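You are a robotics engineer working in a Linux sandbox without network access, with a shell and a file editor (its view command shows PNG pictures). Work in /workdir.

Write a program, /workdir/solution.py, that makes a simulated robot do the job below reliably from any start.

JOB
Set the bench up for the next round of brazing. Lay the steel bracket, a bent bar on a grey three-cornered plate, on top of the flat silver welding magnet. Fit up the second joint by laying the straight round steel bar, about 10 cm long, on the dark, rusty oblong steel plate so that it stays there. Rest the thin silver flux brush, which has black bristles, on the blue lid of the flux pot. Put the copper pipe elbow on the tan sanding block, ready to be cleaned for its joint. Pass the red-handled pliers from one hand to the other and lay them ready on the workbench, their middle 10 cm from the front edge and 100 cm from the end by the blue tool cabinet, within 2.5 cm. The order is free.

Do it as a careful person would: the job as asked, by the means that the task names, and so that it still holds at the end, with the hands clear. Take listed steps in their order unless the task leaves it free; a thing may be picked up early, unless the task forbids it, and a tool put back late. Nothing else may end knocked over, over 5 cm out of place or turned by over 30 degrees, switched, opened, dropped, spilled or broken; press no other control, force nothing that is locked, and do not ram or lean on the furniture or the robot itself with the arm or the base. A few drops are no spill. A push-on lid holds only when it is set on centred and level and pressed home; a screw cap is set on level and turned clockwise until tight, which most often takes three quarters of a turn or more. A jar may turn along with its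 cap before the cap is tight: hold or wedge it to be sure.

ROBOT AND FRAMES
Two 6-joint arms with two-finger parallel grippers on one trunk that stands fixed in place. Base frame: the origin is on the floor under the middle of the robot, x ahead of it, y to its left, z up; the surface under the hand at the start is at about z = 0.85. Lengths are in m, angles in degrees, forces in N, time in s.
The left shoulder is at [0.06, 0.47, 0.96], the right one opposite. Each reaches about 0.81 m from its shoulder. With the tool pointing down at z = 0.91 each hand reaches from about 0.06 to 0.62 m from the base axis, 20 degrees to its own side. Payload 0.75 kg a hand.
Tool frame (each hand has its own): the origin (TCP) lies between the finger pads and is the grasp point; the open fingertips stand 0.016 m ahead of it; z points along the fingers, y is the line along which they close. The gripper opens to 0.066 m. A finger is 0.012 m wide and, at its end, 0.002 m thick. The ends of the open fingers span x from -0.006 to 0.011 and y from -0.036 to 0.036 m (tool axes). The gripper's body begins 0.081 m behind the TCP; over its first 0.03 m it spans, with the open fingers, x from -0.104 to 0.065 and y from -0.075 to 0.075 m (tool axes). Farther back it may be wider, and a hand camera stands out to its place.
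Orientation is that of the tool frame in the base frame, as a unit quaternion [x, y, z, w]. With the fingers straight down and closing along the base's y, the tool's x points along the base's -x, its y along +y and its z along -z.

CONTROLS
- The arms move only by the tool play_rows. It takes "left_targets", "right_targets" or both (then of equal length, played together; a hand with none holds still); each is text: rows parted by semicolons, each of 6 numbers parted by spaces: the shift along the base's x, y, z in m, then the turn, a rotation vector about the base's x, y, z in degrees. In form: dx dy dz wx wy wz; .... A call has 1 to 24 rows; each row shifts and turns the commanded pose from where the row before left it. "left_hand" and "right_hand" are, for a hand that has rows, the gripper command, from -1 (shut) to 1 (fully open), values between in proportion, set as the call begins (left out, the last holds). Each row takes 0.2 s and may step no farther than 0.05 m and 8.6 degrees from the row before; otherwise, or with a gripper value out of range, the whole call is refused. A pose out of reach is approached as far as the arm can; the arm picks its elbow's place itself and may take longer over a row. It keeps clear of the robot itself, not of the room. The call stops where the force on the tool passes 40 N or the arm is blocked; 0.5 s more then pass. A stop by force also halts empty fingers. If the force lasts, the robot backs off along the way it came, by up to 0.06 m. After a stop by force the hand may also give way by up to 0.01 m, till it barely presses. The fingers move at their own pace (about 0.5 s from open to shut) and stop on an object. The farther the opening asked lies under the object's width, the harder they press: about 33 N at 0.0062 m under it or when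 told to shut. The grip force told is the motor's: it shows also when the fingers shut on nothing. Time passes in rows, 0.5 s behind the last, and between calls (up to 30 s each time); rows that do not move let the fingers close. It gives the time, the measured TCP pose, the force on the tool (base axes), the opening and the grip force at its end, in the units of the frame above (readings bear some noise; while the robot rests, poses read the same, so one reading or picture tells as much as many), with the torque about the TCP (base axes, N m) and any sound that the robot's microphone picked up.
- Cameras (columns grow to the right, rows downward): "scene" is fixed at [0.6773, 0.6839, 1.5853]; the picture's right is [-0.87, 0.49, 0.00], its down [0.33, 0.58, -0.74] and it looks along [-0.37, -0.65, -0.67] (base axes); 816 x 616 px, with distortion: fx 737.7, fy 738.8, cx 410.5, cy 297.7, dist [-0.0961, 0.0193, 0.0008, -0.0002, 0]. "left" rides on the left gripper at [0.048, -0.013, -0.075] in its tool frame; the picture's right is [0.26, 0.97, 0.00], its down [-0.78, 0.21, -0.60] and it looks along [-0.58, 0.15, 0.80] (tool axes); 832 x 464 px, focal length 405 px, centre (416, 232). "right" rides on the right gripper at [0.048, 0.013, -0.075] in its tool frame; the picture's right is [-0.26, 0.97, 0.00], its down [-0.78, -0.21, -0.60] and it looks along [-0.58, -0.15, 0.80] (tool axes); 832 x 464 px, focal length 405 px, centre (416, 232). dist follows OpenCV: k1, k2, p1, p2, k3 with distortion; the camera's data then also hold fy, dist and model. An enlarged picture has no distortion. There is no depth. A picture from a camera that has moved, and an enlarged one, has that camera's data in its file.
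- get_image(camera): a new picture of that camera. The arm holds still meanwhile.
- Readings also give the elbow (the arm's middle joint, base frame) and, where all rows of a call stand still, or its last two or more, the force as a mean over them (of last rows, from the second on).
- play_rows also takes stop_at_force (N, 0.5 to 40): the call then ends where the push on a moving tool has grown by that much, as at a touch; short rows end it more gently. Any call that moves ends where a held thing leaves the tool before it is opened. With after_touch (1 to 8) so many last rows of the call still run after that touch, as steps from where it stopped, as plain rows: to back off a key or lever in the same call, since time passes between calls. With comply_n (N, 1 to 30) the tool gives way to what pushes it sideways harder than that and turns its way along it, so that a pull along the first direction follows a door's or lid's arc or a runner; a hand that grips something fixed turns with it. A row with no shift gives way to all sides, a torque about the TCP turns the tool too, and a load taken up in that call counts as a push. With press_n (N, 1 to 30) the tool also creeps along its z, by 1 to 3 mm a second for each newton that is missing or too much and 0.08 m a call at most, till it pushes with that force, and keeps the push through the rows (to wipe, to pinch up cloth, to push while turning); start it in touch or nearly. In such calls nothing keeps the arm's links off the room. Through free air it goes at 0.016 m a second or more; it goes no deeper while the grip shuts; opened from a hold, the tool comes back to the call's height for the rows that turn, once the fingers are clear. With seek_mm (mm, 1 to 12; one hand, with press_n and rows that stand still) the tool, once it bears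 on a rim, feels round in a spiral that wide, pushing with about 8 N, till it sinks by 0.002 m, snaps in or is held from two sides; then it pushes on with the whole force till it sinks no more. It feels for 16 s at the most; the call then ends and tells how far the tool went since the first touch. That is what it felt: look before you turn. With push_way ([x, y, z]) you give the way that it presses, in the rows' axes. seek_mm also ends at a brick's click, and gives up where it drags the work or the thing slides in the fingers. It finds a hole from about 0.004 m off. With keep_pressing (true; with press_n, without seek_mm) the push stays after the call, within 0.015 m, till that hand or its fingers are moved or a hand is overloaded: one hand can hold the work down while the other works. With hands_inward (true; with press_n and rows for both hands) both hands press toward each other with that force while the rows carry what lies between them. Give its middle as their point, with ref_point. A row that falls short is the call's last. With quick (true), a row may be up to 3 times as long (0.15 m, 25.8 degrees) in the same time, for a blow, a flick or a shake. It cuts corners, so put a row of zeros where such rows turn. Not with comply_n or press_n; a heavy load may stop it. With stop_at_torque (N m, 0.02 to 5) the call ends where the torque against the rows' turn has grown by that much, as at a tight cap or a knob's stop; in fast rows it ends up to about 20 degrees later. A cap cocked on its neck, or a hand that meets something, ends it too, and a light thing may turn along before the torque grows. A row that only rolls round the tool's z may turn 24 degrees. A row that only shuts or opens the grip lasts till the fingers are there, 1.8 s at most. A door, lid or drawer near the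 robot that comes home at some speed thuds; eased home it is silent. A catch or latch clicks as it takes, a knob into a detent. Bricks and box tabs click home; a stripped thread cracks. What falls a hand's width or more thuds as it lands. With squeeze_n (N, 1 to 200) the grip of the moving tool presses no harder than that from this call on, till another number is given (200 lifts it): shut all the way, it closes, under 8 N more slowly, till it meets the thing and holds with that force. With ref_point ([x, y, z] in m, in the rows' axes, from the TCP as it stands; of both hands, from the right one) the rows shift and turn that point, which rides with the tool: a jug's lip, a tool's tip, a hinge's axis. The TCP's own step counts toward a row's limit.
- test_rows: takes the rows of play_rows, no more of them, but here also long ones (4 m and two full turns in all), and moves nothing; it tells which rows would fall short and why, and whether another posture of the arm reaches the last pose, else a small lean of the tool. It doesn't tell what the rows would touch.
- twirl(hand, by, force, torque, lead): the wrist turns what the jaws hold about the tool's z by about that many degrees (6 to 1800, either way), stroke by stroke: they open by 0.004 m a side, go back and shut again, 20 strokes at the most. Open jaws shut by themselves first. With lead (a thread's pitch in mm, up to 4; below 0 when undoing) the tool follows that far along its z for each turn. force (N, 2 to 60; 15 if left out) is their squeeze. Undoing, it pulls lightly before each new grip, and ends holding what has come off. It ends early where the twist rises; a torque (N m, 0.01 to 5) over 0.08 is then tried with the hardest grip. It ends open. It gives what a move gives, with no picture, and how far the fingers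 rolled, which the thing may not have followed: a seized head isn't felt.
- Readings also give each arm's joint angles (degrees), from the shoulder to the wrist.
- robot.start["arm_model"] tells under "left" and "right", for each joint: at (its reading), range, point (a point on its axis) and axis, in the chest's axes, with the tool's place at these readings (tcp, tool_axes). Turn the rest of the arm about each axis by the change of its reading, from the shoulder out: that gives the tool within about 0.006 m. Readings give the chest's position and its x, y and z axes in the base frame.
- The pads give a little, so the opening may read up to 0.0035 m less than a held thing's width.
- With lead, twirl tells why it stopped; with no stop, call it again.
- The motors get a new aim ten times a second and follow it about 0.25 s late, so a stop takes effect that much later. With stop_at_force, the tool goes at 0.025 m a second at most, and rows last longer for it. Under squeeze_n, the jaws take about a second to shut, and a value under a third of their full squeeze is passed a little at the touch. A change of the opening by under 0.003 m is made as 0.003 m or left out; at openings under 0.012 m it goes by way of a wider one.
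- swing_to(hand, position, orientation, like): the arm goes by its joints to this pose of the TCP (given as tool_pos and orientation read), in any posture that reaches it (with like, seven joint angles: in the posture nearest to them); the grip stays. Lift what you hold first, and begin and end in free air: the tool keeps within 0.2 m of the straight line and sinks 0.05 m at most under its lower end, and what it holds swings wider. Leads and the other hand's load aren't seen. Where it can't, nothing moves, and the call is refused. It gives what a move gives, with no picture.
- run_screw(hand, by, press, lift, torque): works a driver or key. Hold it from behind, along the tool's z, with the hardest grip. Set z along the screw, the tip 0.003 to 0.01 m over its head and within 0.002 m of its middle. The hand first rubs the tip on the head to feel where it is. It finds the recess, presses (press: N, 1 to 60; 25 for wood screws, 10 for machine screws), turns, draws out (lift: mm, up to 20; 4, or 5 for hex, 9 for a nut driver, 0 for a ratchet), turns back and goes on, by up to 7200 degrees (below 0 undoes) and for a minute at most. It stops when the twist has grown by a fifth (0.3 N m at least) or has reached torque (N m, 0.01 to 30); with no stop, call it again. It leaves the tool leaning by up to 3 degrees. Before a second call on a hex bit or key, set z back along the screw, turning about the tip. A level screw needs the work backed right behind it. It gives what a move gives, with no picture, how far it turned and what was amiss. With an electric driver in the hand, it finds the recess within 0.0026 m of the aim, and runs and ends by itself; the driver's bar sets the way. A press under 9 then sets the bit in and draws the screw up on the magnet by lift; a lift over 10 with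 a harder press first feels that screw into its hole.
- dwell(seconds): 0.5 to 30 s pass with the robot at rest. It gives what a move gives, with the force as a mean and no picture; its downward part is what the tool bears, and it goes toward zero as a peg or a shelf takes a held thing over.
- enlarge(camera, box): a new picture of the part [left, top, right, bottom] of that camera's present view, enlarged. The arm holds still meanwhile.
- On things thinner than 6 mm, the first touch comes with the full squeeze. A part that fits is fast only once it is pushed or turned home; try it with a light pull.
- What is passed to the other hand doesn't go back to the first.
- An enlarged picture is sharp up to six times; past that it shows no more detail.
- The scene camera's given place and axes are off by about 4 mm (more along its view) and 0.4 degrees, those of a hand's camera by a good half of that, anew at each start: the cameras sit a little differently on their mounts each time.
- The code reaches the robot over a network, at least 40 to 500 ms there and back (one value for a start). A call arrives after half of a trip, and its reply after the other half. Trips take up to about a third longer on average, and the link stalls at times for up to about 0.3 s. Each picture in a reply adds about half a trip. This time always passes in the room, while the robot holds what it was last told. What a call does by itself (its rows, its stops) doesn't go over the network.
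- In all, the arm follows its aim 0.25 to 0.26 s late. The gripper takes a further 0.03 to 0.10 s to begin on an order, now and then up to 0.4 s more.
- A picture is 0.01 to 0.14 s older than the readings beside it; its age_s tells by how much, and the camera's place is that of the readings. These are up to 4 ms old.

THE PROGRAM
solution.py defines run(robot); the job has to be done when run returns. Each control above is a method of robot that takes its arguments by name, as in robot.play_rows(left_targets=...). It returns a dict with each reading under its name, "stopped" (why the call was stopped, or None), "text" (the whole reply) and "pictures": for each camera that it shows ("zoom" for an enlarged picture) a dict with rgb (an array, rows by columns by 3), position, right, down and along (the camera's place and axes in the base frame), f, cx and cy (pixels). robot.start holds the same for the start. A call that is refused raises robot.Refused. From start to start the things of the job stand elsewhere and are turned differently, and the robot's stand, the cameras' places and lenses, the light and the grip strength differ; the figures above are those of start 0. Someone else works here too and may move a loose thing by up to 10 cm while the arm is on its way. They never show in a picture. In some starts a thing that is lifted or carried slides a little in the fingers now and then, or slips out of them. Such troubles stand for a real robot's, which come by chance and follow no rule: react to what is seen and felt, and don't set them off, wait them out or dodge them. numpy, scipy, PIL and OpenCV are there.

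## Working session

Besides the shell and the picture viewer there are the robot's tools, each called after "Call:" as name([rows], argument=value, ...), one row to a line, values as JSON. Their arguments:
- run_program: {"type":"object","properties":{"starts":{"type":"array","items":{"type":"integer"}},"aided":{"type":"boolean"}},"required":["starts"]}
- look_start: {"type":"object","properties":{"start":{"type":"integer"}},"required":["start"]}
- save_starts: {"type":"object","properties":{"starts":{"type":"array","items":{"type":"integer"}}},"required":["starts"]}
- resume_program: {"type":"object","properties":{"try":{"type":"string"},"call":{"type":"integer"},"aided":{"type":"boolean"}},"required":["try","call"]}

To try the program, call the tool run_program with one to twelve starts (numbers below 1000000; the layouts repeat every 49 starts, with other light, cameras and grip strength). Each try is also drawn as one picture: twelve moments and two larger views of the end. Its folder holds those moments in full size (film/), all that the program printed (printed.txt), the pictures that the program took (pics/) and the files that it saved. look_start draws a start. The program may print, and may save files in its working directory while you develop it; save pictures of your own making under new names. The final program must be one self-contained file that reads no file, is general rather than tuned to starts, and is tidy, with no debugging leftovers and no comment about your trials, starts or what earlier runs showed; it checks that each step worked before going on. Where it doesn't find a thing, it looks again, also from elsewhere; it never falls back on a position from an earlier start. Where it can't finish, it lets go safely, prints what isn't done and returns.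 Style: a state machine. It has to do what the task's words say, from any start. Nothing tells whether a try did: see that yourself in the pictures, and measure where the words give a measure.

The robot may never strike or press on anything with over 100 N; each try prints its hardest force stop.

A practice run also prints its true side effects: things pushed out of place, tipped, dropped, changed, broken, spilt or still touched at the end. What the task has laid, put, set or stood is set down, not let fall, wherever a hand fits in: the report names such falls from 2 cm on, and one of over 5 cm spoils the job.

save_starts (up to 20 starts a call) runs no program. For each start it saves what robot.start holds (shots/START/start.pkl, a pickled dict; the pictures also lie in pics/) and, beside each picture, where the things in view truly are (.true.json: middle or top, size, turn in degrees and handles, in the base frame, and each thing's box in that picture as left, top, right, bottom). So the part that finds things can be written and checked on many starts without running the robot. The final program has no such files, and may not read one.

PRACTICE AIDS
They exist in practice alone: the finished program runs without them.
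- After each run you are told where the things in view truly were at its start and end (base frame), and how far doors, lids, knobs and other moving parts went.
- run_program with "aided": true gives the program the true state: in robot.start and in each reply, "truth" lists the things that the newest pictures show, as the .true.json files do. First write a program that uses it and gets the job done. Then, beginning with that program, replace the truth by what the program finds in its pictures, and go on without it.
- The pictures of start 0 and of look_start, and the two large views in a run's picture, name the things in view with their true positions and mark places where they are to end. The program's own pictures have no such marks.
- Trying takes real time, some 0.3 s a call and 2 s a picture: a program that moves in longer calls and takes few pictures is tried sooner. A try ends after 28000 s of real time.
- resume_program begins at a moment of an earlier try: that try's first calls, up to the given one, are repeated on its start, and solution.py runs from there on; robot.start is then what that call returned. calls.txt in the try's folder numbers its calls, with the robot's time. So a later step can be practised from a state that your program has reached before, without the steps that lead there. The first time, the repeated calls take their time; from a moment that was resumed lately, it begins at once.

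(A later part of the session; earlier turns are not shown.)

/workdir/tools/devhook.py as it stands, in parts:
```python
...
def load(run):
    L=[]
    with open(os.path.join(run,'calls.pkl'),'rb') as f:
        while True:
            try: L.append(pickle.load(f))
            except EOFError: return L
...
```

```bash
cd /workdir && sed -n 330,640p src/p1_vision.py
```

```text
                   100 * np.linalg.inv(firmness))

    def register(self, view, pivot, doubt):
        """A fix for the view, or None. It may be turned by `doubt` degrees about the pivot."""
        count = int(np.clip(np.ceil(doubt / 2.5), 1, 3))
        tilts = 2.5 * np.arange(-count, count + 1)
        for turns in ([(0, 0, 0)], itertools.product(tilts, tilts, 1.6 * tilts[count - 1:count + 2])):
            guesses = [view.at(nudged(view.pose, np.r_[0, 0, 0, np.radians(turn)], pivot)) for turn in turns]
            fits = [self.slide(guess) for guess in guesses]
            best = int(np.argmax([fit[0] for fit in fits]))
            fix = self.refine(view.at(shifted(guesses[best].pose, fits[best][1])), 0)
            for level in (0, 1, 1):
                fix = self.refine(fix.view, level)
            if fix.area > 30e-4 and fix.share > 0.55:
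                return fix
        return None


# ---------------------------------------------------------------------------------------------
# Shapes, in mm in the thing's own frame: the origin lies under its middle, on what bears it.

@dataclass
class Part:
    """Stretches of an outline, four probes to each, and balls (x, y, z, radius) that fill it."""
    colour: str
    points: np.ndarray
    along: np.ndarray       # a rod's direction: its outline lies beside the axis as it is seen
    outward: np.ndarray     # the fixed direction across a slab's edge or a rod's end
    inner: np.ndarray
    outer: np.ndarray
    weight: np.ndarray
    mate: np.ndarray        # how many stretches on the one lies that has to show with it
    balls: np.ndarray


def probes_along(corners, spacing):
    """Evenly spaced points and directions along a line of corners, in groups of four."""
    run = np.r_[0, np.cumsum(np.linalg.norm(np.diff(corners, axis=0), axis=1))]
    count = 4 * max(1, round(run[-1] / (4 * spacing)))
    marks = np.linspace(0, run[-1], count + 1)
    ends = np.stack([np.interp(marks, run, axis) for axis in corners.T], -1)
    return ((ends[1:] + ends[:-1]) / 2).reshape(-1, 4, 3), unit(np.diff(ends, axis=0)).reshape(-1, 4, 3)


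def rod(colour, corners, radius, ends=(), spacing=2.5, sides=(1, -1), paired=False):
    """A round bar. If its sides are paired, a stretch counts only as far as both of them show."""
    corners, radius = np.array(corners, float) * MM, radius * MM
    points, along = probes_along(corners, spacing * MM)
    ones, inner = np.ones(len(points)), radius - 2 * MM if radius > 5 * MM else 0.3 * radius
    rows = [(points, side * along, 0 * along, ones * inner, ones * (radius + 1.5 * MM), ones * spacing / 2.5,
             ones * side * len(points) * paired) for side in sides]
    for end in ends:
        outward = along[end, end] * (1 if end else -1)
        across = np.linspace(-0.4, 0.4, 4)[:, None] * radius * np.cross(UP, outward)
        rows.append(((corners[end] + across)[None], np.zeros((1, 4, 3)), np.tile(outward, (1, 4, 1)),
                     [-2.5 * MM], [2.5 * MM + 0.4 * radius], [2.0], [0]))
    axis = probes_along(corners, 2.5 * MM)[0].reshape(-1, 3)
    return Part(colour, *(np.concatenate(column) for column in zip(*rows)),
                np.c_[axis, np.full(len(axis), radius)])


def slab(colour, corners, top, spacing=2.5):
    """A flat top with its corners given counter-clockwise."""
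    corners = np.c_[corners, np.full(len(corners), top)] * MM
    points, along = probes_along(np.r_[corners, corners[:1]], spacing * MM)
    outline, count = (corners[:, :2] / MM).astype(np.float32), len(points)
    (x0, y0), (x1, y1) = outline.min(0), outline.max(0)
    inside = [(x, y, top) for x in np.arange(x0, x1, 2 * spacing) for y in np.arange(y0, y1, 2 * spacing)
              if cv2.pointPolygonTest(outline, (float(x), float(y)), False) > 0]
    filling = np.r_[points.reshape(-1, 3), np.array(inside) * MM]
    return Part(colour, points, 0 * along, np.cross(along, UP), np.full(count, -2 * MM),
                np.full(count, 2 * MM), np.ones(count), np.zeros(count), np.c_[filling, np.zeros(len(filling))])


def oblong(length, width):
    return np.array([(-1, -1), (1, -1), (1, 1), (-1, 1)]) * (length / 2, width / 2)


def circle(radius):
    angles = np.radians(np.arange(0, 360, 15))
    return radius * np.c_[np.cos(angles), np.sin(angles)]


def at_height(z, corners):
    return [(x, y, z) for x, y in corners]


@dataclass
class Grip:
    """A place for the fingertips, the direction in which they close and the width found there."""
    point: tuple
    closing: float
    width: float
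    opening: float
    cost: float = 0.0


@dataclass(eq=False)
class Shape:
    name: str
    parts: list
    top: float              # height, in m
    level: float            # height at which it is searched for, in m
    period: float = 360.0   # it looks the same after this turn
    middle: tuple = (0, 0)  # the point that is laid on, or that is laid on it
    grips: list = field(default_factory=list)
    droop: float = 0.0      # how far it may hang down, per distance from the fingers
    crown: float = 0.0      # height of slender parts over its top, which may stand out sideways
    area: tuple = WORK_AREA

    def __post_init__(self):
        for key in ("points", "along", "outward", "inner", "outer", "weight", "mate", "balls"):
            setattr(self, key, np.concatenate([getattr(part, key) for part in self.parts]))
        self.mate = self.mate.astype(int) + np.arange(len(self.mate))
        self.colours = np.concatenate([[part.colour] * len(part.weight) for part in self.parts])
        self.thin = np.concatenate([[part.mate.any()] * len(part.weight) for part in self.parts])
        self.radius = np.hypot(*self.balls[:, :2].T).max() + self.balls[:, 3].max()
        self.middle = np.r_[self.middle, 0] * MM
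        self.half = round(self.radius / MM) + 60
        free = np.ones((2 * self.half + 1,) * 2, np.uint8)
        for part in self.parts:
            balls = (part.balls / MM + (self.half, self.half, 0, 0)).round().astype(np.int32)
            if not balls[:, 3].any():
                cv2.fillConvexPoly(free, cv2.convexHull(balls[:, :2].copy()), 0)
            for x, y, _, radius in balls.tolist():
                cv2.circle(free, (x, y), radius, 0, -1)
        outside, inside = (cv2.distanceTransform(mask, cv2.DIST_L2, 5) for mask in (free, 1 - free))
        self.distances = (outside - inside).T * MM
        self.depth = -self.distances.min()      # the radius of the widest circle within the footprint

    def beside(self, pose, points):
        """How far points lie outside the thing's footprint; below 0 they lie within it."""
        local = (points - pose[:3, 3]) @ pose[:3, :2] / MM
        cells = local.round().clip(-self.half, self.half).astype(int)
        beyond = np.linalg.norm(local - cells, axis=-1) * MM
        return self.distances[cells[:, 0] + self.half, cells[:, 1] + self.half] + beyond

    def gaps(self, pose, points):
        """How far points are from the column in which the thing lies."""
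        above = points[:, 2] - pose[2, 3] - self.top - self.crown
        beside = self.beside(pose, points) - 0.42 * np.clip(above + self.crown, 0, self.crown)
        return np.where(np.minimum(beside, above) > 0, np.hypot(beside, above), np.maximum(beside, above))

    def solids(self, pose):
        """Convex sets of points that cover the thing."""
        covers = []
        for part in self.parts:
            corners = (part.balls[:, None, :3] + part.balls[:, None, 3:] * STAR).reshape(-1, 3) * (1, 1, 0)
            covers.append(carry(pose, np.r_[corners, corners + self.top * UP]))
        return covers

    def evidence(self, view, poses):
        """For each pose and stretch of outline: how clearly it shows, and whether it is in view."""
        turn = poses[:, :3, :3].transpose(0, 2, 1)
        points, along, outward = (array.reshape(-1, 3) @ turn
                                  for array in (self.points, self.along, self.outward))
        points = points + poses[:, None, :3, 3]
        outward = outward + unit(np.cross(along, points - view.position))
        tones, shown = [], True
        for offset in (self.inner, self.outer):
            tone, seen = view.sample(points + outward * np.repeat(offset, 4)[:, None])
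            tones.append(tone.reshape(len(poses), -1, 4, 3).mean(2))
            shown = shown & seen.reshape(len(poses), -1, 4).all(2)
        contrast = np.linalg.norm((tones[0] - tones[1]) * (1.0, 2.5, 3.0), axis=-1)
        fill = np.zeros_like(contrast)
        for colour in set(self.colours):
            mine = self.colours == colour
            fill[:, mine] = colour_match(tones[0][:, mine], colour)
        clearness = contrast / (contrast + 0.25) * (0.2 + 0.8 * fill) + 1e-6
        return 2 / (1 / clearness + 1 / clearness[:, self.mate]), shown & shown[:, self.mate]

    def rate(self, views, poses, alike=False):
        """Merit for choosing among poses, mean clearness and the share of the outline in view.

        If the poses are alike, only what is in view at the first of them counts.
        """
        total, count, weight = 0.0, 0, self.weight / self.weight.sum()
        for view in views:
            clearness, seen = self.evidence(view, poses)
            seen &= seen[0] | (not alike)
            total, count = total + clearness * seen, count + seen
        clearness, share = total / np.maximum(count, 1), (count > 0) @ weight
        return ((clearness - 0.3) * count ** 0.25) @ weight, clearness @ weight / (share + 1e-6), share

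    def fit(self, views, pose, reach, twists=None):
        """The best pose near the given one; it may move by mixtures of the unit twists."""
        if twists is None:
            twists = np.array([[1, 0, 0, 0, 0, 0], [0, 1, 0, 0, 0, 0], [0, 0, 0, 0, 0, 1 / self.radius]])
        step = 2 * MM
        count = max(1, round(reach / step))
        while step > 0.2 * MM:
            moves = np.array(list(itertools.product(range(-count, count + 1), repeat=len(twists))))
            moves = moves[np.argsort(np.abs(moves).sum(1))] * step @ twists
            poses = np.tile(pose, (len(moves), 1, 1))
            poses[:, :3, :3] = Rotation.from_rotvec(moves[:, 3:]).as_matrix() @ pose[:3, :3]
            poses[:, :3, 3] += moves[:, :3]
            merit, clearness, share = self.rate(views, poses, True)
            best = merit.argmax()
            pose, count = poses[best], 1
            step *= 0.85 if best else 0.5
        return Sighting(pose, merit[best], clearness[best], share[best])

    def candidates(self, view, area, z, count):
        """Poses on a level plane at which the thing's main colour has about its outline."""
        step, part = np.clip(self.top / 6, 2 * MM, 4 * MM), self.parts[0]
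        top = view.from_above(area, step, z + self.level)
        colour = cv2.GaussianBlur(colour_match(top.tone, part.colour) * top.seen, (0, 0), 0.7)
        left, upper, width, height = cv2.boundingRect(cv2.dilate(np.uint8(colour > 0.2), None, iterations=30))
        window = np.s_[upper:upper + height + 1, left:left + width + 1]
        colour, places = colour[window].copy(), top.points(z + self.level)[window]
        mine = self.colours == part.colour
        across = (self.outward + np.cross(self.along, UP))[mine]
        inner = self.points[mine] + across * self.inner[mine, None, None]
        outer = self.points[mine] + across * (self.outer[mine, None, None] + 4 * MM)
        sides = np.sign(self.mate - np.arange(len(self.mate)))[mine]
        half = int(self.radius / step) + 6

        def fit(yaw, side):
            kernel = np.zeros((2 * half + 1,) * 2, np.float32)
            for points, sign in ((inner, 1.0), (outer[sides * side >= 0], -0.8)):
                cells = (points.reshape(-1, 3) @ spin("z", yaw).T / step).round().astype(int) + half
                np.add.at(kernel, (cells[:, 0], cells[:, 1]), sign / len(cells))
            return np.uint8(250 * cv2.filter2D(colour, -1, kernel, borderType=cv2.BORDER_CONSTANT).clip(0, 1))

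        yaws = np.arange(0, self.period, np.clip(np.degrees(5 * MM / self.radius), 3, 10))
        fits = [np.min([fit(yaw, side) for side in {sides.min(), sides.max()}], 0) for yaw in yaws]
        fits, found = np.array(fits), []
        while len(found) < count and fits.max() > 250 * 0.15:
            turn, row, column = np.unravel_index(fits.argmax(), fits.shape)
            found.append(lying(*places[row, column, :2], z, yaws[turn]))
            alike = np.abs(wrap(yaws - yaws[turn], self.period)) < 25
            fits[alike, max(row - 8, 0):row + 9, max(column - 8, 0):column + 9] = 0
            fits[alike] *= self.beside(found[-1], places.reshape(-1, 3)).reshape(colour.shape) > 5 * MM
        return found

    def whole(self, views, pose):
        """Whether a thin rod on the bench shows all along and ends where it should, as far as it is in view."""
        clearness, seen = map(np.concatenate, zip(*(self.evidence(view, pose[None]) for view in views)))
        return pose[2, 3] > BENCH_Z + MM or not (self.thin & seen.any(0) & ((clearness * seen).max(0) < 0.25)).any()

    def search(self, views, area, z=BENCH_Z, count=8):
        """The best sighting within an area, or None."""
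        poses = [self.fit([view], pose, 4 * MM).pose
                 for view in views for pose in self.candidates(view, area, z, count)]
        poses = np.array([pose for pose in poses if self.whole(views, pose)])
        return self.fit(views, poses[self.rate(views, poses)[0].argmax()], 2 * MM) if len(poses) else None


@dataclass
class Sighting:
    pose: np.ndarray
    merit: float
    clearness: float
    share: float


BRACKET = Shape(
    "bracket",
    [rod("dull", at_height(6, [(-5, 43), (21.6, 35.6), (39.6, 29), (53, 20.3), (60, 11.9), (62, 4.4),
                               (59, -3.2), (51.6, -8.6), (30.6, -16), (0.6, -28), (-30, -39)]), 3.5),
     slab("dull", [(-64.5, 52.4), (-63, 25.4), (-56.4, -10.7), (-46.5, -42), (-39.3, -53.3),
                   (-23.4, -9.2), (-4, 44)], 3)],
    top=11 * MM, level=5 * MM, middle=(-6, 4),
    grips=[Grip((3, 41), 77, 7, 24), Grip((0, -29), 111.5, 7, 24, 9.0)], droop=0.8)
BAR = Shape(
    "round bar", [rod("steel", at_height(3, [(-49.5, 0), (49.5, 0)]), 3, (0, -1), 6, paired=True)],
    top=6 * MM, level=3 * MM, period=180,
    grips=[Grip((0, 0), 90, 6, 26), Grip((-18, 0), 90, 6, 26, 1.0), Grip((18, 0), 90, 6, 26, 1.0)])
BRUSH = Shape(
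    "flux brush",
    [rod("steel", at_height(3.5, [(-75, 0), (53, 0)]), 3.5, (0,), 5, paired=True),
     rod("black", at_height(3.5, [(55, 0), (75, 0)]), 4.5, (-1,))],
    top=7 * MM, level=3.5 * MM, middle=(-2, 0),
    grips=[Grip((-2, 0), 90, 7, 26), Grip((-18, 0), 90, 7, 26, 1.0), Grip((14, 0), 90, 7, 26, 1.0)])
ELBOW = Shape(
    "copper elbow",
    [rod("copper", at_height(12.5, [(11.5, 24), (11.5, 3)]), 12.2, spacing=1.3),
     rod("copper", at_height(12.5, [(-3, -11.5), (-24, -11.5)]), 12.2, spacing=1.3),
     rod("copper", at_height(12.5, [(11.5, 3), (11.3, -1), (10.5, -3.5), (7.7, -7.7), (3.5, -10.5), (1, -11.3),
                                    (-3, -11.5)]), 11, sides=(1,))],
    top=25 * MM, level=12.5 * MM, middle=(1, -1),
    grips=[Grip((11.5, 16), 0, 24, 44), Grip((-16, -11.5), 90, 24, 44)])
PLIERS = Shape(
    "pliers",
    [rod("red", at_height(8, [(-86, 20.5), (-53, 21.3), (-23, 19.2), (14, 14)]), 6.5, (0,)),
     rod("red", at_height(8, [(-86, -20.5), (-53, -21.3), (-23, -19.2), (14, -14)]), 6.5, (0,)),
     slab("steel", [(32, -11), (68, -12), (86, -6.5), (86, 6.5), (68, 12), (32, 11)], 13)],
    top=16 * MM, level=8 * MM, middle=(0, -4),
    grips=[Grip((-10, 0), 90, 50, 66), Grip((-33, 0), 90, 53, 66, 0.3), Grip((-50, 0), 90, 54, 66, 1.5),
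           Grip((4, 0), 90, 48, 66)])
MAGNET = Shape(
    "welding magnet",
    [slab("steel", [(-69, 48.5), (-41.4, -48.6), (-32.4, -53.4), (68.5, -45.5), (63.9, -2.1),
                    (-17.4, 53.4)], 21)],
    top=21 * MM, level=21 * MM, middle=(-3, -4))
PLATE = Shape("steel plate", [slab("steel", oblong(100, 75), 3)], top=3 * MM, level=3 * MM, period=180)
LID = Shape("flux pot", [slab("blue", circle(36.5), 49)], top=49 * MM, level=49 * MM, period=1)
BLOCK = Shape("sanding block", [slab("tan", oblong(109, 61), 30)], top=30 * MM, level=30 * MM, period=180)
BRICK = Shape("fire brick", [slab("pale", oblong(230, 114), 64, 4)], top=66 * MM, level=64 * MM, period=180,
              area=(0.30, 0.96, -0.10, 0.70))
TORCH = Shape("gas torch", [slab("orange", circle(42), 2, 5)], top=0.24, level=2 * MM, period=1, crown=0.24)
```

```bash
cd /workdir && cat tools/touches.py && cat tools/devhook.py && cat src/dev.py && cat tools/ed.py && ls runs | tail -32 && grep -v "reg doubt\|learn\|again\|search" runs/021_start55/log.txt | head -90
```

```text
"""all touch-downs of recorded runs: heights and forces on the way, and how far the load truly fell after"""
import sys,glob,re,pickle; sys.path.insert(0,'/workdir/tools')
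import numpy as np
from t_plan import NAMES
out=[]
for run in sorted(sum((glob.glob('/workdir/runs/%s_*'%a) for a in sys.argv[1:]),[])):
    L=[]
    with open(run+'/calls.pkl','rb') as f:
        while True:
            try: n,k,r=pickle.load(f)
            except EOFError: break
            if isinstance(r,dict): r.pop('pictures',None)
            L.append((n,k,r))
    st=thing=None
    for l in open(run+'/log.txt'):
        if '== ' in l: st=l.split()[2]
        m=re.search(r'follow (bracket|round bar|flux brush|copper elbow|pliers)',l)
        if m and st in('approach','pick'): thing=m[1]
        m=re.match(r'(\d+)\|  touch (.) off \S+ \S+ (\S+) .* calls (\d+)',l)
        if not m: continue
        n,h,z,c=int(m[1]),{'l':'left','r':'right'}[m[2]],float(m[3]),int(m[4])
        z0=L[n][2][h+'_tool_pos'][2]; seq=[((L[i][2][h+'_tool_pos'][2]-z0)*1000+z,L[i][2][h+'_contact_force'][2]) for i in range(n-c+2,n+1)]
        tz=lambda i:next((t['centre'][2]*1000 for t in L[i][2].get('truth') or [] if t['name']==NAMES[thing]),np.nan)
        p=L[n][2][h+'_tool_pos']; reach=np.hypot(p[0]-.06,abs(p[1]*(1 if h=='left' else -1)-.47))
        out.append(dict(run=run.split('/')[-1],n=n,st=st,thing=thing,z=z,seq=seq,reach=reach,fell=tz(n)-tz(min(n+6,len(L)-1)) if st!='pick' else 0))
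pickle.dump(out,open('/tmp/touches.pkl','wb'))
"""Dev only: records the calls, logs the program's inner steps, replays a recorded try."""
import pickle, time, os, traceback, numpy as np, cv2
class Recorder:
    def __init__(s, robot):
        s._r=robot; s.start=robot.start; s.Refused=robot.Refused; s.n=0; s.t=0; s.truth={}
        s._f=open('calls.pkl','wb'); pickle.dump(('start',{},robot.start),s._f)
        for t in robot.start.get('truth',[]): s.truth[t['name']]=t
    def __getattr__(s,name):
        fn=getattr(s._r,name)
        def call(**k):
            s.n+=1
            try: r=fn(**k)
            except s.Refused as e: pickle.dump((name,k,str(e)),s._f); raise
            pickle.dump((name,k,r),s._f); s._f.flush(); s.t=r.get('time',s.t)
            for t in r.get('truth') or []: s.truth[t['name']]=t
            return r
        return call
def load(run):
    L=[]
    with open(os.path.join(run,'calls.pkl'),'rb') as f:
        while True:
            try: L.append(pickle.load(f))
            except EOFError: return L
class Done(BaseException): pass
class Replay:
    class Refused(Exception): pass
    def __init__(s,run,upto=10**9):
        s.L=load(run); s.start=s.L[0][2]; s.n=0; s.t=0; s.upto=upto; s.truth={}
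    def __getattr__(s,name):
        def call(**k):
            s.n+=1
            if s.n>=min(len(s.L),s.upto) or s.L[s.n][0]!=name: raise Done(f'replay ends at {s.n}: {name}')
            r=s.L[s.n][2]
            if isinstance(r,str): raise s.Refused(r)
            s.t=r.get('time',s.t)
            for t in r.get('truth') or []: s.truth[t['name']]=t
            return r
        return call
def draw(G,view,items):
    t=view.tone; rgb=np.exp(np.dstack([t[...,0]-t[...,2]-.11,t[...,0],t[...,0]+t[...,1]+.25])+4.85)-4
    im=np.ascontiguousarray((rgb*(.55+.45*view.seen[...,None])).clip(0,255).astype(np.uint8))
    for sh,pose in items:
        p=G['carry'](pose,sh.points.reshape(-1,3)); o=(sh.outward.reshape(-1,3)@pose[:3,:3].T+G['unit'](np.cross(sh.along.reshape(-1,3)@pose[:3,:3].T,p-view.position)))
        p=p+o*np.repeat((sh.inner+sh.outer)/2+.0007*sh.along[:,0].any(1),4)[:,None]
        for u,v in view.project(p[::2]): cv2.circle(im,(int(u),int(v)),1,(0,255,0),-1)
    return im
def instrument(G,robot,out):
    f=open(os.path.join(out,'log.txt'),'w'); os.makedirs(os.path.join(out,'fit'),exist_ok=True); t0=time.process_time()
    def log(*a): print('%d|'%robot.n,*a,file=f,flush=True)
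    G['_log']=log
    mm=lambda v:' '.join('%.1f'%(x*1000) for x in v); dg=lambda v:' '.join('%.1f'%x for x in np.degrees(v))
    P=lambda p:'(%s y%.0f)'%(mm(p[:3,3]-[0,0,.85]),G['yaw_of'](p))
    def wrap(cls,name,after=None,before=None):
        if not hasattr(G[cls],name): return
        old=getattr(G[cls],name)
        def new(self,*a,**k):
            b=before(self,*a,**k) if before else None
            r=old(self,*a,**k)
            if after: after(self,r,b,*a,**k)
            return r
        new.__name__=name; setattr(G[cls],name,new)
    for st in 'map_bench survey search choose measure_bench approach pick hand_over deliver set_down inspect recover finish'.split():
        wrap('Job',st,before=lambda self,st=st:(G.__setitem__('_job',self),G.__setitem__('_state',st),log('== %s t=%.0f cpu=%.0f'%(st,robot.t,time.process_time()-t0))))
    def desc(g):
        p=g.hold; return '%s g%d t%d l%d o%d'%(g.arm.side[0],g.shape.grips.index(g.grip),round(np.degrees(np.arctan2(-p[2,0],-p[2,2]))),round(np.degrees(np.arcsin(p[2,1]))),g.opening*1000)
    wrap('Job','plan_for',lambda s,r,b,sh:log('plan',sh.name,r and '%.1f %s > %s %s'%(r.cost,desc(r.grasp),r.taker and desc(r.taker),P(r.place))))
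    wrap('Job','measure_bench',lambda s,r,b:log('goal',s.planner.goal,'scene err',(s.calibration.values[:6]).round(1)))
    wrap('Job','map_bench',lambda s,r,b:log('front',s.planner.front))
    wrap('View','edge',lambda s,r,b,*a:log(' edge',r))
    wrap('Grain','register',lambda s,r,b,v,p,d:log(' reg doubt %.1f h %.0f'%(d,(v.position[2]-.85)*1000),r and 'area %.0f share %.2f sd %s'%(r.area*1e4,r.share,mm(np.sqrt(np.diag(r.spread))[:3]))))
    wrap('Calibration','learn',lambda s,r,b,arm,c,fix:log(' learn',arm.side[0],r,'moved',mm(G['twist_between'](b,arm.pose)[:3]),'/',dg(G['twist_between'](b,arm.pose)[3:]),' left',mm((fix.view.pose@np.linalg.inv(c)@arm.reading)[:3,3]-arm.pose[:3,3])),lambda s,arm,c,fix:arm.pose)
    wrap('Arm','touch_down',lambda s,r,b,g,*a:log(' touch',s.side[0],'off',mm(s.pose[:3,3]-g[:3,3]),'/',dg(G['twist_between'](g,s.pose)[3:]),'F',s.readings[s.side+'_contact_force'],'calls',robot.n-b),lambda s,g,*a:robot.n)
    wrap('Arm','set_opening',lambda s,r,b,o:log(' grip',s.side[0],'%.0f -> %.1f'%(o*1000,s.width*1000),s.readings[s.side+'_grasp_force']) if o==0 else None)
    cnt=[0]
    def save(eyes,sh,views,pose):
        for v in views:
            cnt[0]+=1; im=draw(G,v,[(sh,pose)] if pose is not None else [])
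            cv2.imwrite(os.path.join(out,'fit','%03d_%03d_%s.jpg'%(robot.n,cnt[0],sh.name.split()[-1])),im)
    def followed(s,r,b,sh,views,*a):
        log(' follow',sh.name,'moved %.1f'%(r*1000),P(s.things[sh])); save(s,sh,views,s.things[sh])
    wrap('Eyes','follow',followed)
    wrap('Eyes','look_again',lambda s,r,b,sh,v:log('  again',sh.name,'c%.2f s%.2f d%.1f'%(r.clearness,r.share,np.linalg.norm((r.pose-s.things[sh])[:3,3])*1000)) if len(v)>1 or v[0].distortion is None or r.clearness<.55 else None)
    wrap('Shape','search',lambda s,r,b,v,area,z=.85,*a:log('  search',s.name,r and 'c%.2f s%.2f m%.2f %s'%(r.clearness,r.share,r.merit,P(r.pose))) if r and r.clearness>.4 else None)
    def fitted(s,r,b,views,pose,reach,twists=None):
        if twists is not None:
            tw=G['twist_between'](pose,r.pose); log(' inhand',s.name,'c%.2f s%.2f'%(r.clearness,r.share),mm(tw[:3]@pose[:3,:3]),'/',dg(tw[3:]@pose[:3,:3])); save(None,s,views,r.pose)
    wrap('Shape','fit',fitted)
    vf=open(os.path.join(out,'views.pkl'),'wb')
    def keep(s,r,b,*a):
        job=G['_job']; ld=job.load
        pickle.dump(dict(n=robot.n,t00=r.tone[5,5].copy(),seen=np.packbits(r.seen>0),pose=r.pose,things={k.name:v.copy() for k,v in s.things.items()},
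            load=ld and (ld.shape.name,ld.arm.side,ld.hold,ld.arm.pose),truth=dict(robot.truth),state=G.get('_state')),vf); vf.flush()
    wrap('Eyes','hand',keep); wrap('Eyes','scene',keep)
    old=G['Mishap'].__init__
    def init(self,*a): log('!! MISHAP',*a); old(self,*a)
    G['Mishap'].__init__=init
def run(G,plain,robot):
    rec=Recorder(robot); instrument(G,rec,'.')
    try: plain(rec)
    except Exception: traceback.print_exc(); G['_log'](traceback.format_exc())
    if G['_job'].planner.goal is not None: print('goal',G['_job'].planner.goal.round(4),'calls',rec.n)
if __name__=='__main__':
    import sys
    src=open(sys.argv[3] if len(sys.argv)>3 else '/workdir/tools/sol.py').read().split('# ---- dev hook')[0]
    import types; m=types.ModuleType('solx'); sys.modules['solx']=m; G=m.__dict__; exec(src,G)
    r=Replay(sys.argv[1],int(sys.argv[2]) if len(sys.argv)>2 else 10**9); os.system('rm -rf /tmp/rp; mkdir -p /tmp/rp'); instrument(G,r,'/tmp/rp')
    try: G['run'](r)
    except Done as e: print(e)


# ---- dev hook ----
import pickle as _pickle, time as _time, os as _os, sys as _sys
_sys.path.insert(0, '/workdir/tools')
import devhook as _devhook
_plain_run = run
def run(robot):
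    _devhook.run(globals(), _plain_run, robot)
V,M,P,J=['/workdir/src/'+x for x in('p1_vision.py','p2_motion.py','p3_plan.py','p4_job.py')]
def sub(p,old,new):
    s=open(p).read(); assert s.count(old)>=1,(p,old); open(p,'w').write(s.replace(old,new))
def between(p,a,b,new):
    s=open(p).read(); i=s.index(a); j=s.index(b,i); open(p,'w').write(s[:i]+new+s[j:])
018_start27
018_start28
019_start15
019_start16
019_start19
019_start21
019_start24
019_start25
019_start29
019_start30
019_start31
019_start32
020_start13
020_start15
020_start33
020_start34
020_start35
020_start36
020_start37
020_start38
020_start39
020_start9
021_start33
021_start37
021_start49
021_start52
021_start55
021_start59
021_start61
021_start72
021_start75
021_start88
0| == map_bench t=0 cpu=0
14|  edge 0.243
22| front 0.243
22| == choose t=39 cpu=50
22| plan bracket 10.5 r g0 t49 l0 o24 > None (596.1 -23.6 21.0 y-130)
22| plan round bar 0.2 l g0 t0 l0 o26 > None (427.0 363.0 3.0 y144)
22| == approach t=39 cpu=65
26|  follow round bar moved 1.5 (371.3 246.2 0.0 y164)
26| == pick t=77 cpu=65
29|  follow round bar moved 1.9 (372.8 246.2 0.0 y163)
35|  touch l off 0.5 0.8 0.1 / 0.2 0.1 -0.1 F [0.0, -0.5, 14.6] calls 6
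37|  grip l 0 -> 4.9 33.0
38| == deliver t=93 cpu=66
43|  follow steel plate moved 1.2 (426.8 364.0 0.0 y174)
43| == set_down t=98 cpu=66
49|  touch l off 0.0 -0.4 -0.0 / 0.2 -0.3 -0.5 F [8.3, -0.7, 14.4] calls 6
52| == inspect t=112 cpu=67
57|  follow steel plate moved 0.8 (427.1 363.5 0.0 y174)
57|  follow round bar moved 5.3 (427.6 368.9 3.0 y144)
57| == survey t=119 cpu=68
58| == choose t=119 cpu=68
58| plan bracket 10.6 r g0 t49 l0 o24 > None (596.1 -23.6 21.0 y-130)
58| plan copper elbow 5.6 l g0 t42 l0 o44 > None (684.6 141.1 30.0 y59)
58| == approach t=119 cpu=84
61|  follow copper elbow moved 4.3 (657.5 320.8 0.0 y103)
61| == pick t=142 cpu=85
65|  follow copper elbow moved 9.1 (661.0 319.4 0.0 y95)
72|  touch l off 2.0 2.1 -0.3 / 0.4 -0.5 -0.3 F [0.2, -0.8, 10.7] calls 7
74|  grip l 0 -> 23.4 33.2
75| == deliver t=161 cpu=85
80|  follow sanding block moved 2.4 (686.8 142.9 0.0 y-1)
80| == set_down t=166 cpu=86
87|  touch l off 0.4 0.9 2.1 / -0.4 -0.5 0.3 F [-6.1, 1.4, 6.7] calls 7
90| == inspect t=181 cpu=86
96|  follow sanding block moved 2.3 (686.5 141.8 0.0 y-0)
96|  follow copper elbow moved 4.8 (684.6 145.4 30.0 y62)
96| == survey t=190 cpu=87
97| == choose t=190 cpu=88
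97| plan bracket 10.6 r g0 t49 l0 o24 > None (596.1 -23.6 21.0 y-130)
97| == measure_bench t=190 cpu=105
107|  edge None
109|  edge None
111|  edge None
113|  edge 0.9470000000000001
113|  edge None
113| goal [ 0.343      -0.06369852  0.85      ] scene err [ 0.5 -0.  -0.2  0.7 -0.8 -0.5]
113| == choose t=230 cpu=110
113| plan bracket 10.6 r g0 t49 l0 o24 > None (596.1 -23.6 21.0 y-130)
113| plan pliers None
113| plan flux brush 0.9 l g0 t24 l0 o26 > None (557.0 139.1 49.0 y-61)
113| == approach t=230 cpu=126
116|  follow flux brush moved 3.2 (462.4 167.6 0.0 y-75)
116| == pick t=254 cpu=128
119|  follow flux brush moved 2.6 (462.0 169.4 0.0 y-76)
126|  touch l off 0.6 1.1 0.1 / -0.2 -0.0 0.2 F [-3.0, 2.1, 12.2] calls 7
128|  grip l 0 -> 5.7 33.2
129| == deliver t=272 cpu=128
133|  follow flux pot moved 0.3 (556.0 140.8 0.0 y-1)
133| == set_down t=276 cpu=129
141|  touch l off -2.5 -1.2 1.0 / -0.2 0.1 -0.2 F [3.6, -3.0, 10.2] calls 8
144| == inspect t=292 cpu=129
149|  follow flux pot moved 1.5 (557.2 140.2 0.0 y-1)
149|  follow flux brush moved 4.1 (555.4 136.1 49.0 y-61)
149| == survey t=299 cpu=131
150| == choose t=299 cpu=132
150| plan bracket 10.6 r g0 t49 l0 o24 > None (596.1 -23.6 21.0 y-130)
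150| plan pliers None
150| == approach t=299 cpu=148
153|  follow bracket moved 1.7 (339.3 -59.7 0.0 y-38)
153| == pick t=323 cpu=149
156|  follow bracket moved 14.2 (341.9 -63.8 0.0 y-31)
156| == choose t=328 cpu=149
156| plan bracket 10.6 r g0 t49 l0 o24 > None (596.1 -23.6 21.0 y-130)
156| plan pliers None
156| == approach t=328 cpu=164
159|  follow bracket moved 13.6 (339.3 -59.9 0.0 y-37)
159| == choose t=348 cpu=165
159| plan bracket 10.5 r g0 t49 l0 o24 > None (596.1 -23.6 21.0 y-130)
159| plan pliers None
159| == approach t=348 cpu=181
162|  follow bracket moved 0.2 (339.1 -59.9 0.0 y-37)
162| == pick t=367 cpu=182
165|  follow bracket moved 3.9 (341.8 -60.9 0.0 y-38)
171|  touch r off 1.7 1.3 0.7 / 0.5 0.1 -0.6 F [-14.5, -14.2, 6.2] calls 6
173|  grip r 0 -> 5.3 32.8
174| == deliver t=386 cpu=182
179|  follow welding magnet moved 3.6 (621.0 -21.9 0.0 y-89)
179| == set_down t=394 cpu=183
186|  touch r off 0.7 1.1 1.2 / 0.8 -0.3 -0.1 F [8.7, 6.7, 6.9] calls 7
189| == inspect t=410 cpu=183
```

```bash
cd /workdir/tools && ls /tmp/touches.pkl || python3 touches.py 019 020 021; python3 - <<'E'
import pickle,numpy as np
T=pickle.load(open('/tmp/touches.pkl','rb'))
print(len(T))
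for t in T:
    f=t['seq'][-1][1]
    if f<7.5 or t['z']>2.5 or abs(t['fell'])>3.5:
        print(t['run'][4:],t['n'],t['st'][:4],t['thing'][:6],'r%.2f'%t['reach'],'fell %.1f'%t['fell'],' '.join('%.1f/%.0f'%s for s in t['seq']))
E
```

```text
/tmp/touches.pkl
358
start15 203 set_ pliers r0.66 fell 0.0 9.8/4 2.8/6 3.4/1 3.0/2
start15 494 reco flux b r0.48 fell 0.0 9.5/4 2.8/7 3.0/-3 2.6/-1
start16 52 set_ bracke r0.46 fell 0.0 20.7/4 9.0/4 4.5/5 2.3/5 0.2/6 -0.7/6 -0.6/7
start16 88 set_ round  r0.56 fell 0.0 9.2/6 4.7/6 2.3/6 -0.0/8 0.1/2 -0.1/2
start16 113 pick copper r0.53 fell 0.0 8.8/6 4.2/5 4.1/-2 4.2/-1
start16 124 set_ copper r0.37 fell 1.0 8.2/6 8.0/14
start16 166 set_ copper r0.60 fell 1.0 21.9/-2 6.7/5 4.3/5 2.8/6 0.5/6 -0.1/6 -0.3/6
start16 269 set_ pliers r0.70 fell 3.0 10.5/4 6.0/7 5.9/7 5.8/6
start19 157 set_ pliers r0.60 fell 2.0 7.5/3 4.4/4 3.3/7 3.2/10 3.2/10
start19 255 pick copper r0.59 fell 0.0 8.9/4 5.7/6 4.7/6 4.6/9 4.6/12
start19 268 set_ copper r0.47 fell 0.0 8.6/6 4.5/6 4.0/8 4.1/11
start19 308 set_ copper r0.65 fell 1.0 8.8/6 3.9/5 2.5/1 1.2/8 1.2/7 0.9/7
start21 79 set_ bracke r0.63 fell 0.0 10.1/6 3.3/5 1.7/5 1.1/0 0.9/2
start21 176 set_ copper r0.64 fell 0.0 19.3/-3 11.2/7 4.8/6 4.1/9 4.1/8
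start21 246 set_ pliers r0.61 fell 0.0 6.0/2 6.3/4 5.8/3
start21 283 set_ flux b r0.55 fell 0.0 9.4/7 4.5/11 4.2/12 4.2/16
start24 47 set_ bracke r0.59 fell 0.0 7.9/6 4.8/5 3.5/9 4.1/1
start24 69 pick round  r0.29 fell 0.0 8.9/8 4.3/7 4.1/14
start24 81 set_ round  r0.42 fell 0.0 8.9/7 4.8/8 4.5/13
start24 104 pick copper r0.50 fell 0.0 8.9/4 4.2/6 4.0/8 3.8/14
start24 117 set_ copper r0.62 fell 1.0 8.6/7 4.2/7 3.9/10 3.6/12
start24 157 pick pliers r0.49 fell 0.0 9.6/7 4.0/8 3.3/11 3.3/13
start24 188 set_ pliers r0.61 fell 1.0 9.1/5 6.3/6 6.3/7
start24 212 pick flux b r0.48 fell 0.0 8.2/4 4.8/6 4.4/12 4.3/14
start24 225 set_ flux b r0.54 fell 0.0 17.2/7 21.0/-3 10.2/7 4.8/10 4.5/14
start25 90 set_ copper r0.44 fell 4.0 10.3/6 4.2/7 1.4/7 1.5/3 1.5/13
start25 119 pick copper r0.43 fell 0.0 8.8/6 4.0/6 2.7/8 2.7/11 2.7/12
start25 133 set_ copper r0.66 fell -1.0 10.2/6 4.4/6 3.5/1 3.0/7 3.2/2
start25 246 pick pliers r0.45 fell 0.0 9.8/8 3.8/7 2.9/10 2.9/12 2.7/15
start25 275 set_ pliers r0.67 fell 0.0 9.0/4 6.7/5 6.5/7
start29 72 set_ bracke r0.49 fell 0.0 8.7/4 3.9/5 2.9/7 2.7/11 2.6/15
start29 92 pick round  r0.42 fell 0.0 8.1/6 4.7/7 3.9/15
start29 105 set_ round  r0.44 fell 0.0 10.5/6 4.6/8 4.3/10 4.1/17
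start29 141 set_ copper r0.66 fell -1.0 23.3/7 22.8/10 23.0/2 11.4/13 10.8/17
start29 183 pick pliers r0.40 fell 0.0 9.7/6 3.6/6 2.9/11 2.8/12
start29 211 set_ pliers r0.67 fell 1.0 9.0/5 4.7/5 4.1/6 4.1/6
start30 111 set_ round  r0.52 fell 5.0 16.3/4 24.1/-8 17.9/-2 7.4/-0 3.8/1 5.2/-2
start30 253 set_ pliers r0.68 fell 5.0 20.8/0 6.6/3 4.2/4 4.1/3 4.1/2
start31 33 pick round  r0.37 fell 0.0 8.2/6 4.9/6 4.4/12 4.1/18
start31 46 set_ round  r0.46 fell 0.0 8.8/7 4.6/9 4.4/12 4.3/16
start31 121 pick flux b r0.38 fell 0.0 9.0/7 4.3/7 3.3/14
start31 134 set_ flux b r0.60 fell 0.0 7.6/6 3.9/5 2.8/6 2.7/7 2.6/6
start31 211 set_ bracke r0.65 fell 0.0 8.5/4 4.3/5 2.3/4 1.8/5 0.8/5 0.7/7 0.7/7
start31 238 pick pliers r0.63 fell 0.0 19.9/-1 9.9/5 4.3/5 3.7/8 3.6/9
start31 264 set_ pliers r0.61 fell 5.0 8.7/3 8.2/8
start32 83 set_ bracke r0.48 fell 0.0 20.0/4 9.1/4 4.3/6 1.3/5 0.8/-1 0.4/-1
start32 228 pick pliers r0.35 fell 0.0 9.7/6 4.9/6 1.9/5 1.4/-4 0.9/-2 0.4/-2
start32 256 set_ pliers r0.71 fell 2.0 7.6/6 5.3/5 5.2/7 5.1/8
start32 288 pick copper r0.61 fell 0.0 19.7/1 7.4/4 5.3/6 4.2/-1 3.5/8 3.5/10
start32 300 set_ copper r0.57 fell 1.0 11.7/9 10.2/15 9.9/19
start32 338 set_ copper r0.61 fell 2.0 8.6/6 4.3/6 1.5/3 1.4/-2 1.4/-1
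start13 34 pick round  r0.54 fell 0.0 9.9/6 4.5/5 3.7/8 3.7/10 3.6/15
start13 46 set_ round  r0.51 fell 0.0 7.9/4 6.4/10 6.4/10
start13 84 pick flux b r0.49 fell 0.0 9.2/5 4.2/6 3.4/9 3.3/16
start13 96 set_ flux b r0.62 fell 0.0 8.9/6 5.1/6 4.9/9 4.7/8
start13 136 set_ bracke r0.67 fell 0.0 8.9/4 4.4/6 3.4/5 2.0/7 1.9/2 1.9/7
start13 187 pick copper r0.67 fell 0.0 9.9/6 4.9/5 3.8/7 3.7/6 3.7/9
start13 200 set_ copper r0.70 fell 0.0 9.5/6 5.2/6 4.9/6 4.9/6
start13 299 set_ pliers r0.58 fell 5.0 9.5/4 4.3/5 4.4/5 4.4/7
start15 85 set_ round  r0.48 fell 1.0 7.4/7 4.7/6 1.0/6 0.5/-0 0.2/0
start15 192 set_ pliers r0.66 fell 5.0 20.9/4 8.5/4 4.4/3 2.8/5 2.8/6 2.7/7
start15 215 pick flux b r0.48 fell 0.0 10.9/8 4.6/6 1.1/7 0.7/4 0.9/6
start33 35 pick bracke r0.46 fell 0.0 17.5/5 19.9/1 8.3/6 4.3/5 3.5/8 3.4/11
start33 48 set_ bracke r0.58 fell 0.0 20.5/-2 9.8/6 6.6/8 6.6/8
start33 158 set_ pliers r0.67 fell 0.0 16.7/-2 20.4/-2 12.8/4 5.8/4 5.7/5 5.4/7
start33 267 set_ flux b r0.51 fell 55.0 10.2/7 8.7/18
start33 297 set_ flux b r0.51 fell 54.0 9.8/8 8.8/18
start33 338 set_ flux b r0.48 fell 52.0 9.6/7 5.8/8 4.7/10 4.7/11 4.8/13
start33 381 set_ flux b r0.63 fell 57.0 10.2/6 9.1/9 5.4/10 5.4/10 5.4/12
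start33 423 set_ flux b r0.64 fell 0.0 18.2/2 10.9/5 5.4/6 3.7/5 3.4/8 3.4/10
start34 48 set_ bracke r0.64 fell 0.0 9.5/5 5.5/5 4.3/6 4.3/6 4.3/7
start34 198 set_ pliers r0.62 fell 7.0 9.5/4 3.6/3 1.3/5 1.3/5 1.2/9
start35 52 set_ bracke r0.64 fell 0.0 9.3/4 3.5/4 1.2/4 0.1/-5 -1.3/5 -1.4/8 -1.1/7
start36 49 set_ bracke r0.56 fell 0.0 9.0/6 4.8/6 3.0/7 2.9/8 3.0/11
start36 132 set_ copper r0.65 fell 3.0 8.2/5 3.6/7 4.1/1 -0.6/5 0.4/2
start36 169 pick flux b r0.48 fell 0.0 9.1/6 4.3/7 2.6/11 2.6/10 2.6/14
start36 181 set_ flux b r0.59 fell 0.0 8.5/7 3.5/7 3.3/-1 3.3/3
start36 202 pick pliers r0.42 fell 0.0 8.4/8 4.8/7 3.9/13 3.8/16
start36 214 set_ pliers r0.33 fell 0.0 8.9/4 4.3/7 4.0/12
start36 237 pick pliers r0.35 fell 0.0 9.9/6 5.3/6 3.9/12 3.8/13
start36 264 set_ pliers r0.65 fell 5.0 9.3/4 3.9/3 2.1/4 1.0/5 1.0/5 1.4/8
start37 94 pick round  r0.50 fell 0.0 19.4/5 9.1/6 4.5/6 3.1/-0 3.1/11 3.1/17
start37 107 set_ round  r0.35 fell 0.0 9.3/6 3.9/7 3.4/9 3.3/14
start37 132 pick copper r0.55 fell 0.0 8.1/6 5.9/6 3.8/8 3.8/7 3.7/12
start37 146 set_ copper r0.65 fell 0.0 8.5/3 5.4/6 4.0/6 3.2/9 3.1/8
start37 198 set_ flux b r0.60 fell 0.0 9.7/6 3.3/8 3.3/8 3.3/9
start38 71 pick copper r0.61 fell 0.0 10.1/6 3.5/6 2.4/7 2.6/4
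start38 85 set_ copper r0.68 fell 1.0 9.5/6 4.5/6 2.2/5 1.6/8 1.1/7
start38 250 set_ bracke r0.64 fell 0.0 8.4/2 5.6/5 3.9/4 2.5/5 1.0/5 0.4/6 0.4/7
start38 275 pick pliers r0.59 fell 0.0 8.7/5 4.2/6 3.7/2 -1.4/2 -0.6/1 -1.2/3
start39 48 set_ round  r0.55 fell 7.0 6.3/5 3.2/4 5.1/0
start39 121 set_ pliers r0.61 fell 1.0 6.5/1 6.1/5 4.6/5 2.8/5 2.8/5 2.7/8
start39 156 set_ flux b r0.61 fell 3.0 9.0/6 3.0/5 3.5/-1 2.8/-0
start39 197 set_ copper r0.71 fell 3.0 17.1/-3 20.6/-2 10.4/5 5.9/6 2.8/5 0.7/5 -0.5/6 1.6/2
start39 221 pick bracke r0.60 fell 0.0 10.2/6 3.2/5 2.0/-4 2.5/-3
start9 115 set_ round  r0.51 fell 0.0 8.9/6 4.2/7 4.0/10 4.0/12
start9 152 set_ copper r0.66 fell 2.0 11.2/5 5.3/5 1.5/1 1.8/6 1.7/6
start9 226 set_ pliers r0.68 fell 5.0 8.8/5 4.1/6 4.1/2 3.9/10
start33 50 pick bracke r0.42 fell 0.0 10.0/6 3.9/6 2.8/12
start33 65 set_ bracke r0.58 fell 0.0 20.7/-2 7.9/4 4.6/4 3.8/5 3.5/9 3.5/9
start33 173 pick pliers r0.32 fell 0.0 9.3/6 4.9/6 3.4/6 3.0/13
start33 201 set_ pliers r0.66 fell 1.0 9.7/4 4.2/4 3.4/5 3.3/4
start33 235 set_ flux b r0.50 fell 0.0 8.1/6 4.4/8 2.9/9 2.8/14
start37 71 pick round  r0.45 fell 0.0 8.4/5 4.6/6 3.1/11 3.1/13
start37 84 set_ round  r0.35 fell 0.0 7.9/6 4.9/7 3.4/9 3.3/12
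start37 111 pick copper r0.55 fell 0.0 20.6/-7 19.5/-6 10.8/5 5.2/6 3.7/8 3.7/10 3.6/12
start37 125 set_ copper r0.65 fell 0.0 9.7/7 5.0/6 3.8/6 3.6/7 3.2/10
start37 258 set_ pliers r0.70 fell 9.0 12.2/3 4.9/5 5.1/3 4.6/3
start49 35 pick bracke r0.52 fell 0.0 8.2/5 3.6/7 3.4/8 3.4/10
start49 49 set_ bracke r0.60 fell 0.0 8.8/3 4.9/6 3.8/6 3.2/8 3.0/10
start49 249 set_ pliers r0.68 fell 2.0 7.5/3 5.1/3 3.3/4 3.0/6 2.9/8
start52 132 set_ flux b r0.50 fell 0.0 8.1/6 4.3/7 3.2/9 3.1/15
start52 185 set_ pliers r0.70 fell 2.0 10.6/4 5.9/5 5.8/6 5.8/8
start52 210 pick copper r0.61 fell 0.0 6.3/5 4.7/5 4.5/10 4.7/11
start52 223 set_ copper r0.66 fell 1.0 8.8/6 4.7/6 3.9/6 3.8/6 3.8/7
start55 87 set_ copper r0.69 fell 0.0 8.6/6 5.5/4 3.7/6 2.6/6 2.1/7 2.1/7
start55 171 pick bracke r0.55 fell 0.0 10.1/5 4.0/5 1.6/5 0.8/7 0.7/6
start55 186 set_ bracke r0.71 fell 0.0 6.0/4 5.5/6 3.5/4 1.6/5 1.5/7 1.2/7
start55 206 pick pliers r0.67 fell 0.0 7.8/5 5.5/6 6.3/2
start55 234 reco pliers r0.67 fell 0.0 21.1/1 12.7/4 9.3/7 9.2/10
start55 261 pick pliers r0.67 fell 0.0 3.7/2 3.2/4 3.2/5
start55 289 set_ pliers r0.59 fell 0.0 6.9/1 5.6/2 4.3/3 3.7/4 3.3/8
start59 91 set_ copper r0.69 fell 4.0 10.1/6 3.6/5 3.9/-1 3.1/2
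start59 158 reco pliers r0.57 fell 3.0 10.9/6 6.0/6 3.5/5 2.7/7 2.6/9
start59 232 pick pliers r0.57 fell 0.0 7.4/6 5.7/6 3.8/7 1.8/6 -1.1/6 -2.7/9 -2.3/8 -1.9/6
start61 52 set_ bracke r0.53 fell 0.0 8.2/4 4.1/5 1.6/6 1.1/5 -0.2/10 -0.3/4 -0.1/4
start61 117 set_ round  r0.52 fell 0.0 10.6/4 5.5/6 2.7/12 2.7/12 2.7/11
start61 194 pick copper r0.65 fell 0.0 11.0/5 5.2/6 0.5/6 0.9/-4 1.1/-4
start61 206 set_ copper r0.64 fell 1.0 11.0/6 7.2/6 6.8/9
start61 249 set_ copper r0.68 fell 1.0 7.5/6 5.3/5 1.8/6 0.7/3 -0.4/2 -0.5/6 -0.6/7
start61 340 set_ pliers r0.70 fell 0.0 14.0/-10 22.4/-10 14.3/2 6.4/4 6.1/2 5.3/4
start72 48 set_ round  r0.47 fell 0.0 9.5/6 3.6/6 3.1/9 2.8/12
start72 118 set_ copper r0.65 fell 2.0 8.1/6 4.0/6 3.7/7 3.6/6
start72 160 pick pliers r0.42 fell 0.0 8.9/7 4.6/7 4.1/10 3.9/15
start72 189 set_ pliers r0.61 fell 2.0 15.5/-7 20.7/-12 12.7/4 6.4/4 4.0/4 3.9/7 4.1/9
start72 253 pick bracke r0.56 fell 0.0 22.8/-1 21.5/-2 7.9/6 4.7/6 3.3/8 3.2/13
start72 264 set_ bracke r0.45 fell 0.0 8.4/6 4.2/6 3.6/11 3.5/15
start72 286 pick bracke r0.45 fell 0.0 9.1/6 4.5/9 4.4/9 4.4/12
start72 299 set_ bracke r0.63 fell 0.0 10.4/6 5.6/9 5.5/10 5.6/11
start75 122 set_ copper r0.66 fell 1.0 6.0/2 5.1/4 3.6/5 2.9/6 2.8/6
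start75 230 set_ pliers r0.70 fell 4.0 16.0/-10 23.5/-10 18.5/-7 9.3/3 5.4/4 5.3/5 5.2/6
start88 118 set_ pliers r0.61 fell 0.0 9.7/4 4.4/4 3.2/6 3.1/7 3.0/9
start88 194 set_ copper r0.71 fell -1.0 8.8/4 5.2/6 4.2/7 3.6/5 3.1/4
start88 234 set_ bracke r0.46 fell 0.0 9.4/2 4.2/5 3.0/0 2.4/10 2.4/7
start88 273 set_ bracke r0.69 fell 0.0 12.0/6 4.6/6 3.6/8 3.5/8 3.5/1
```

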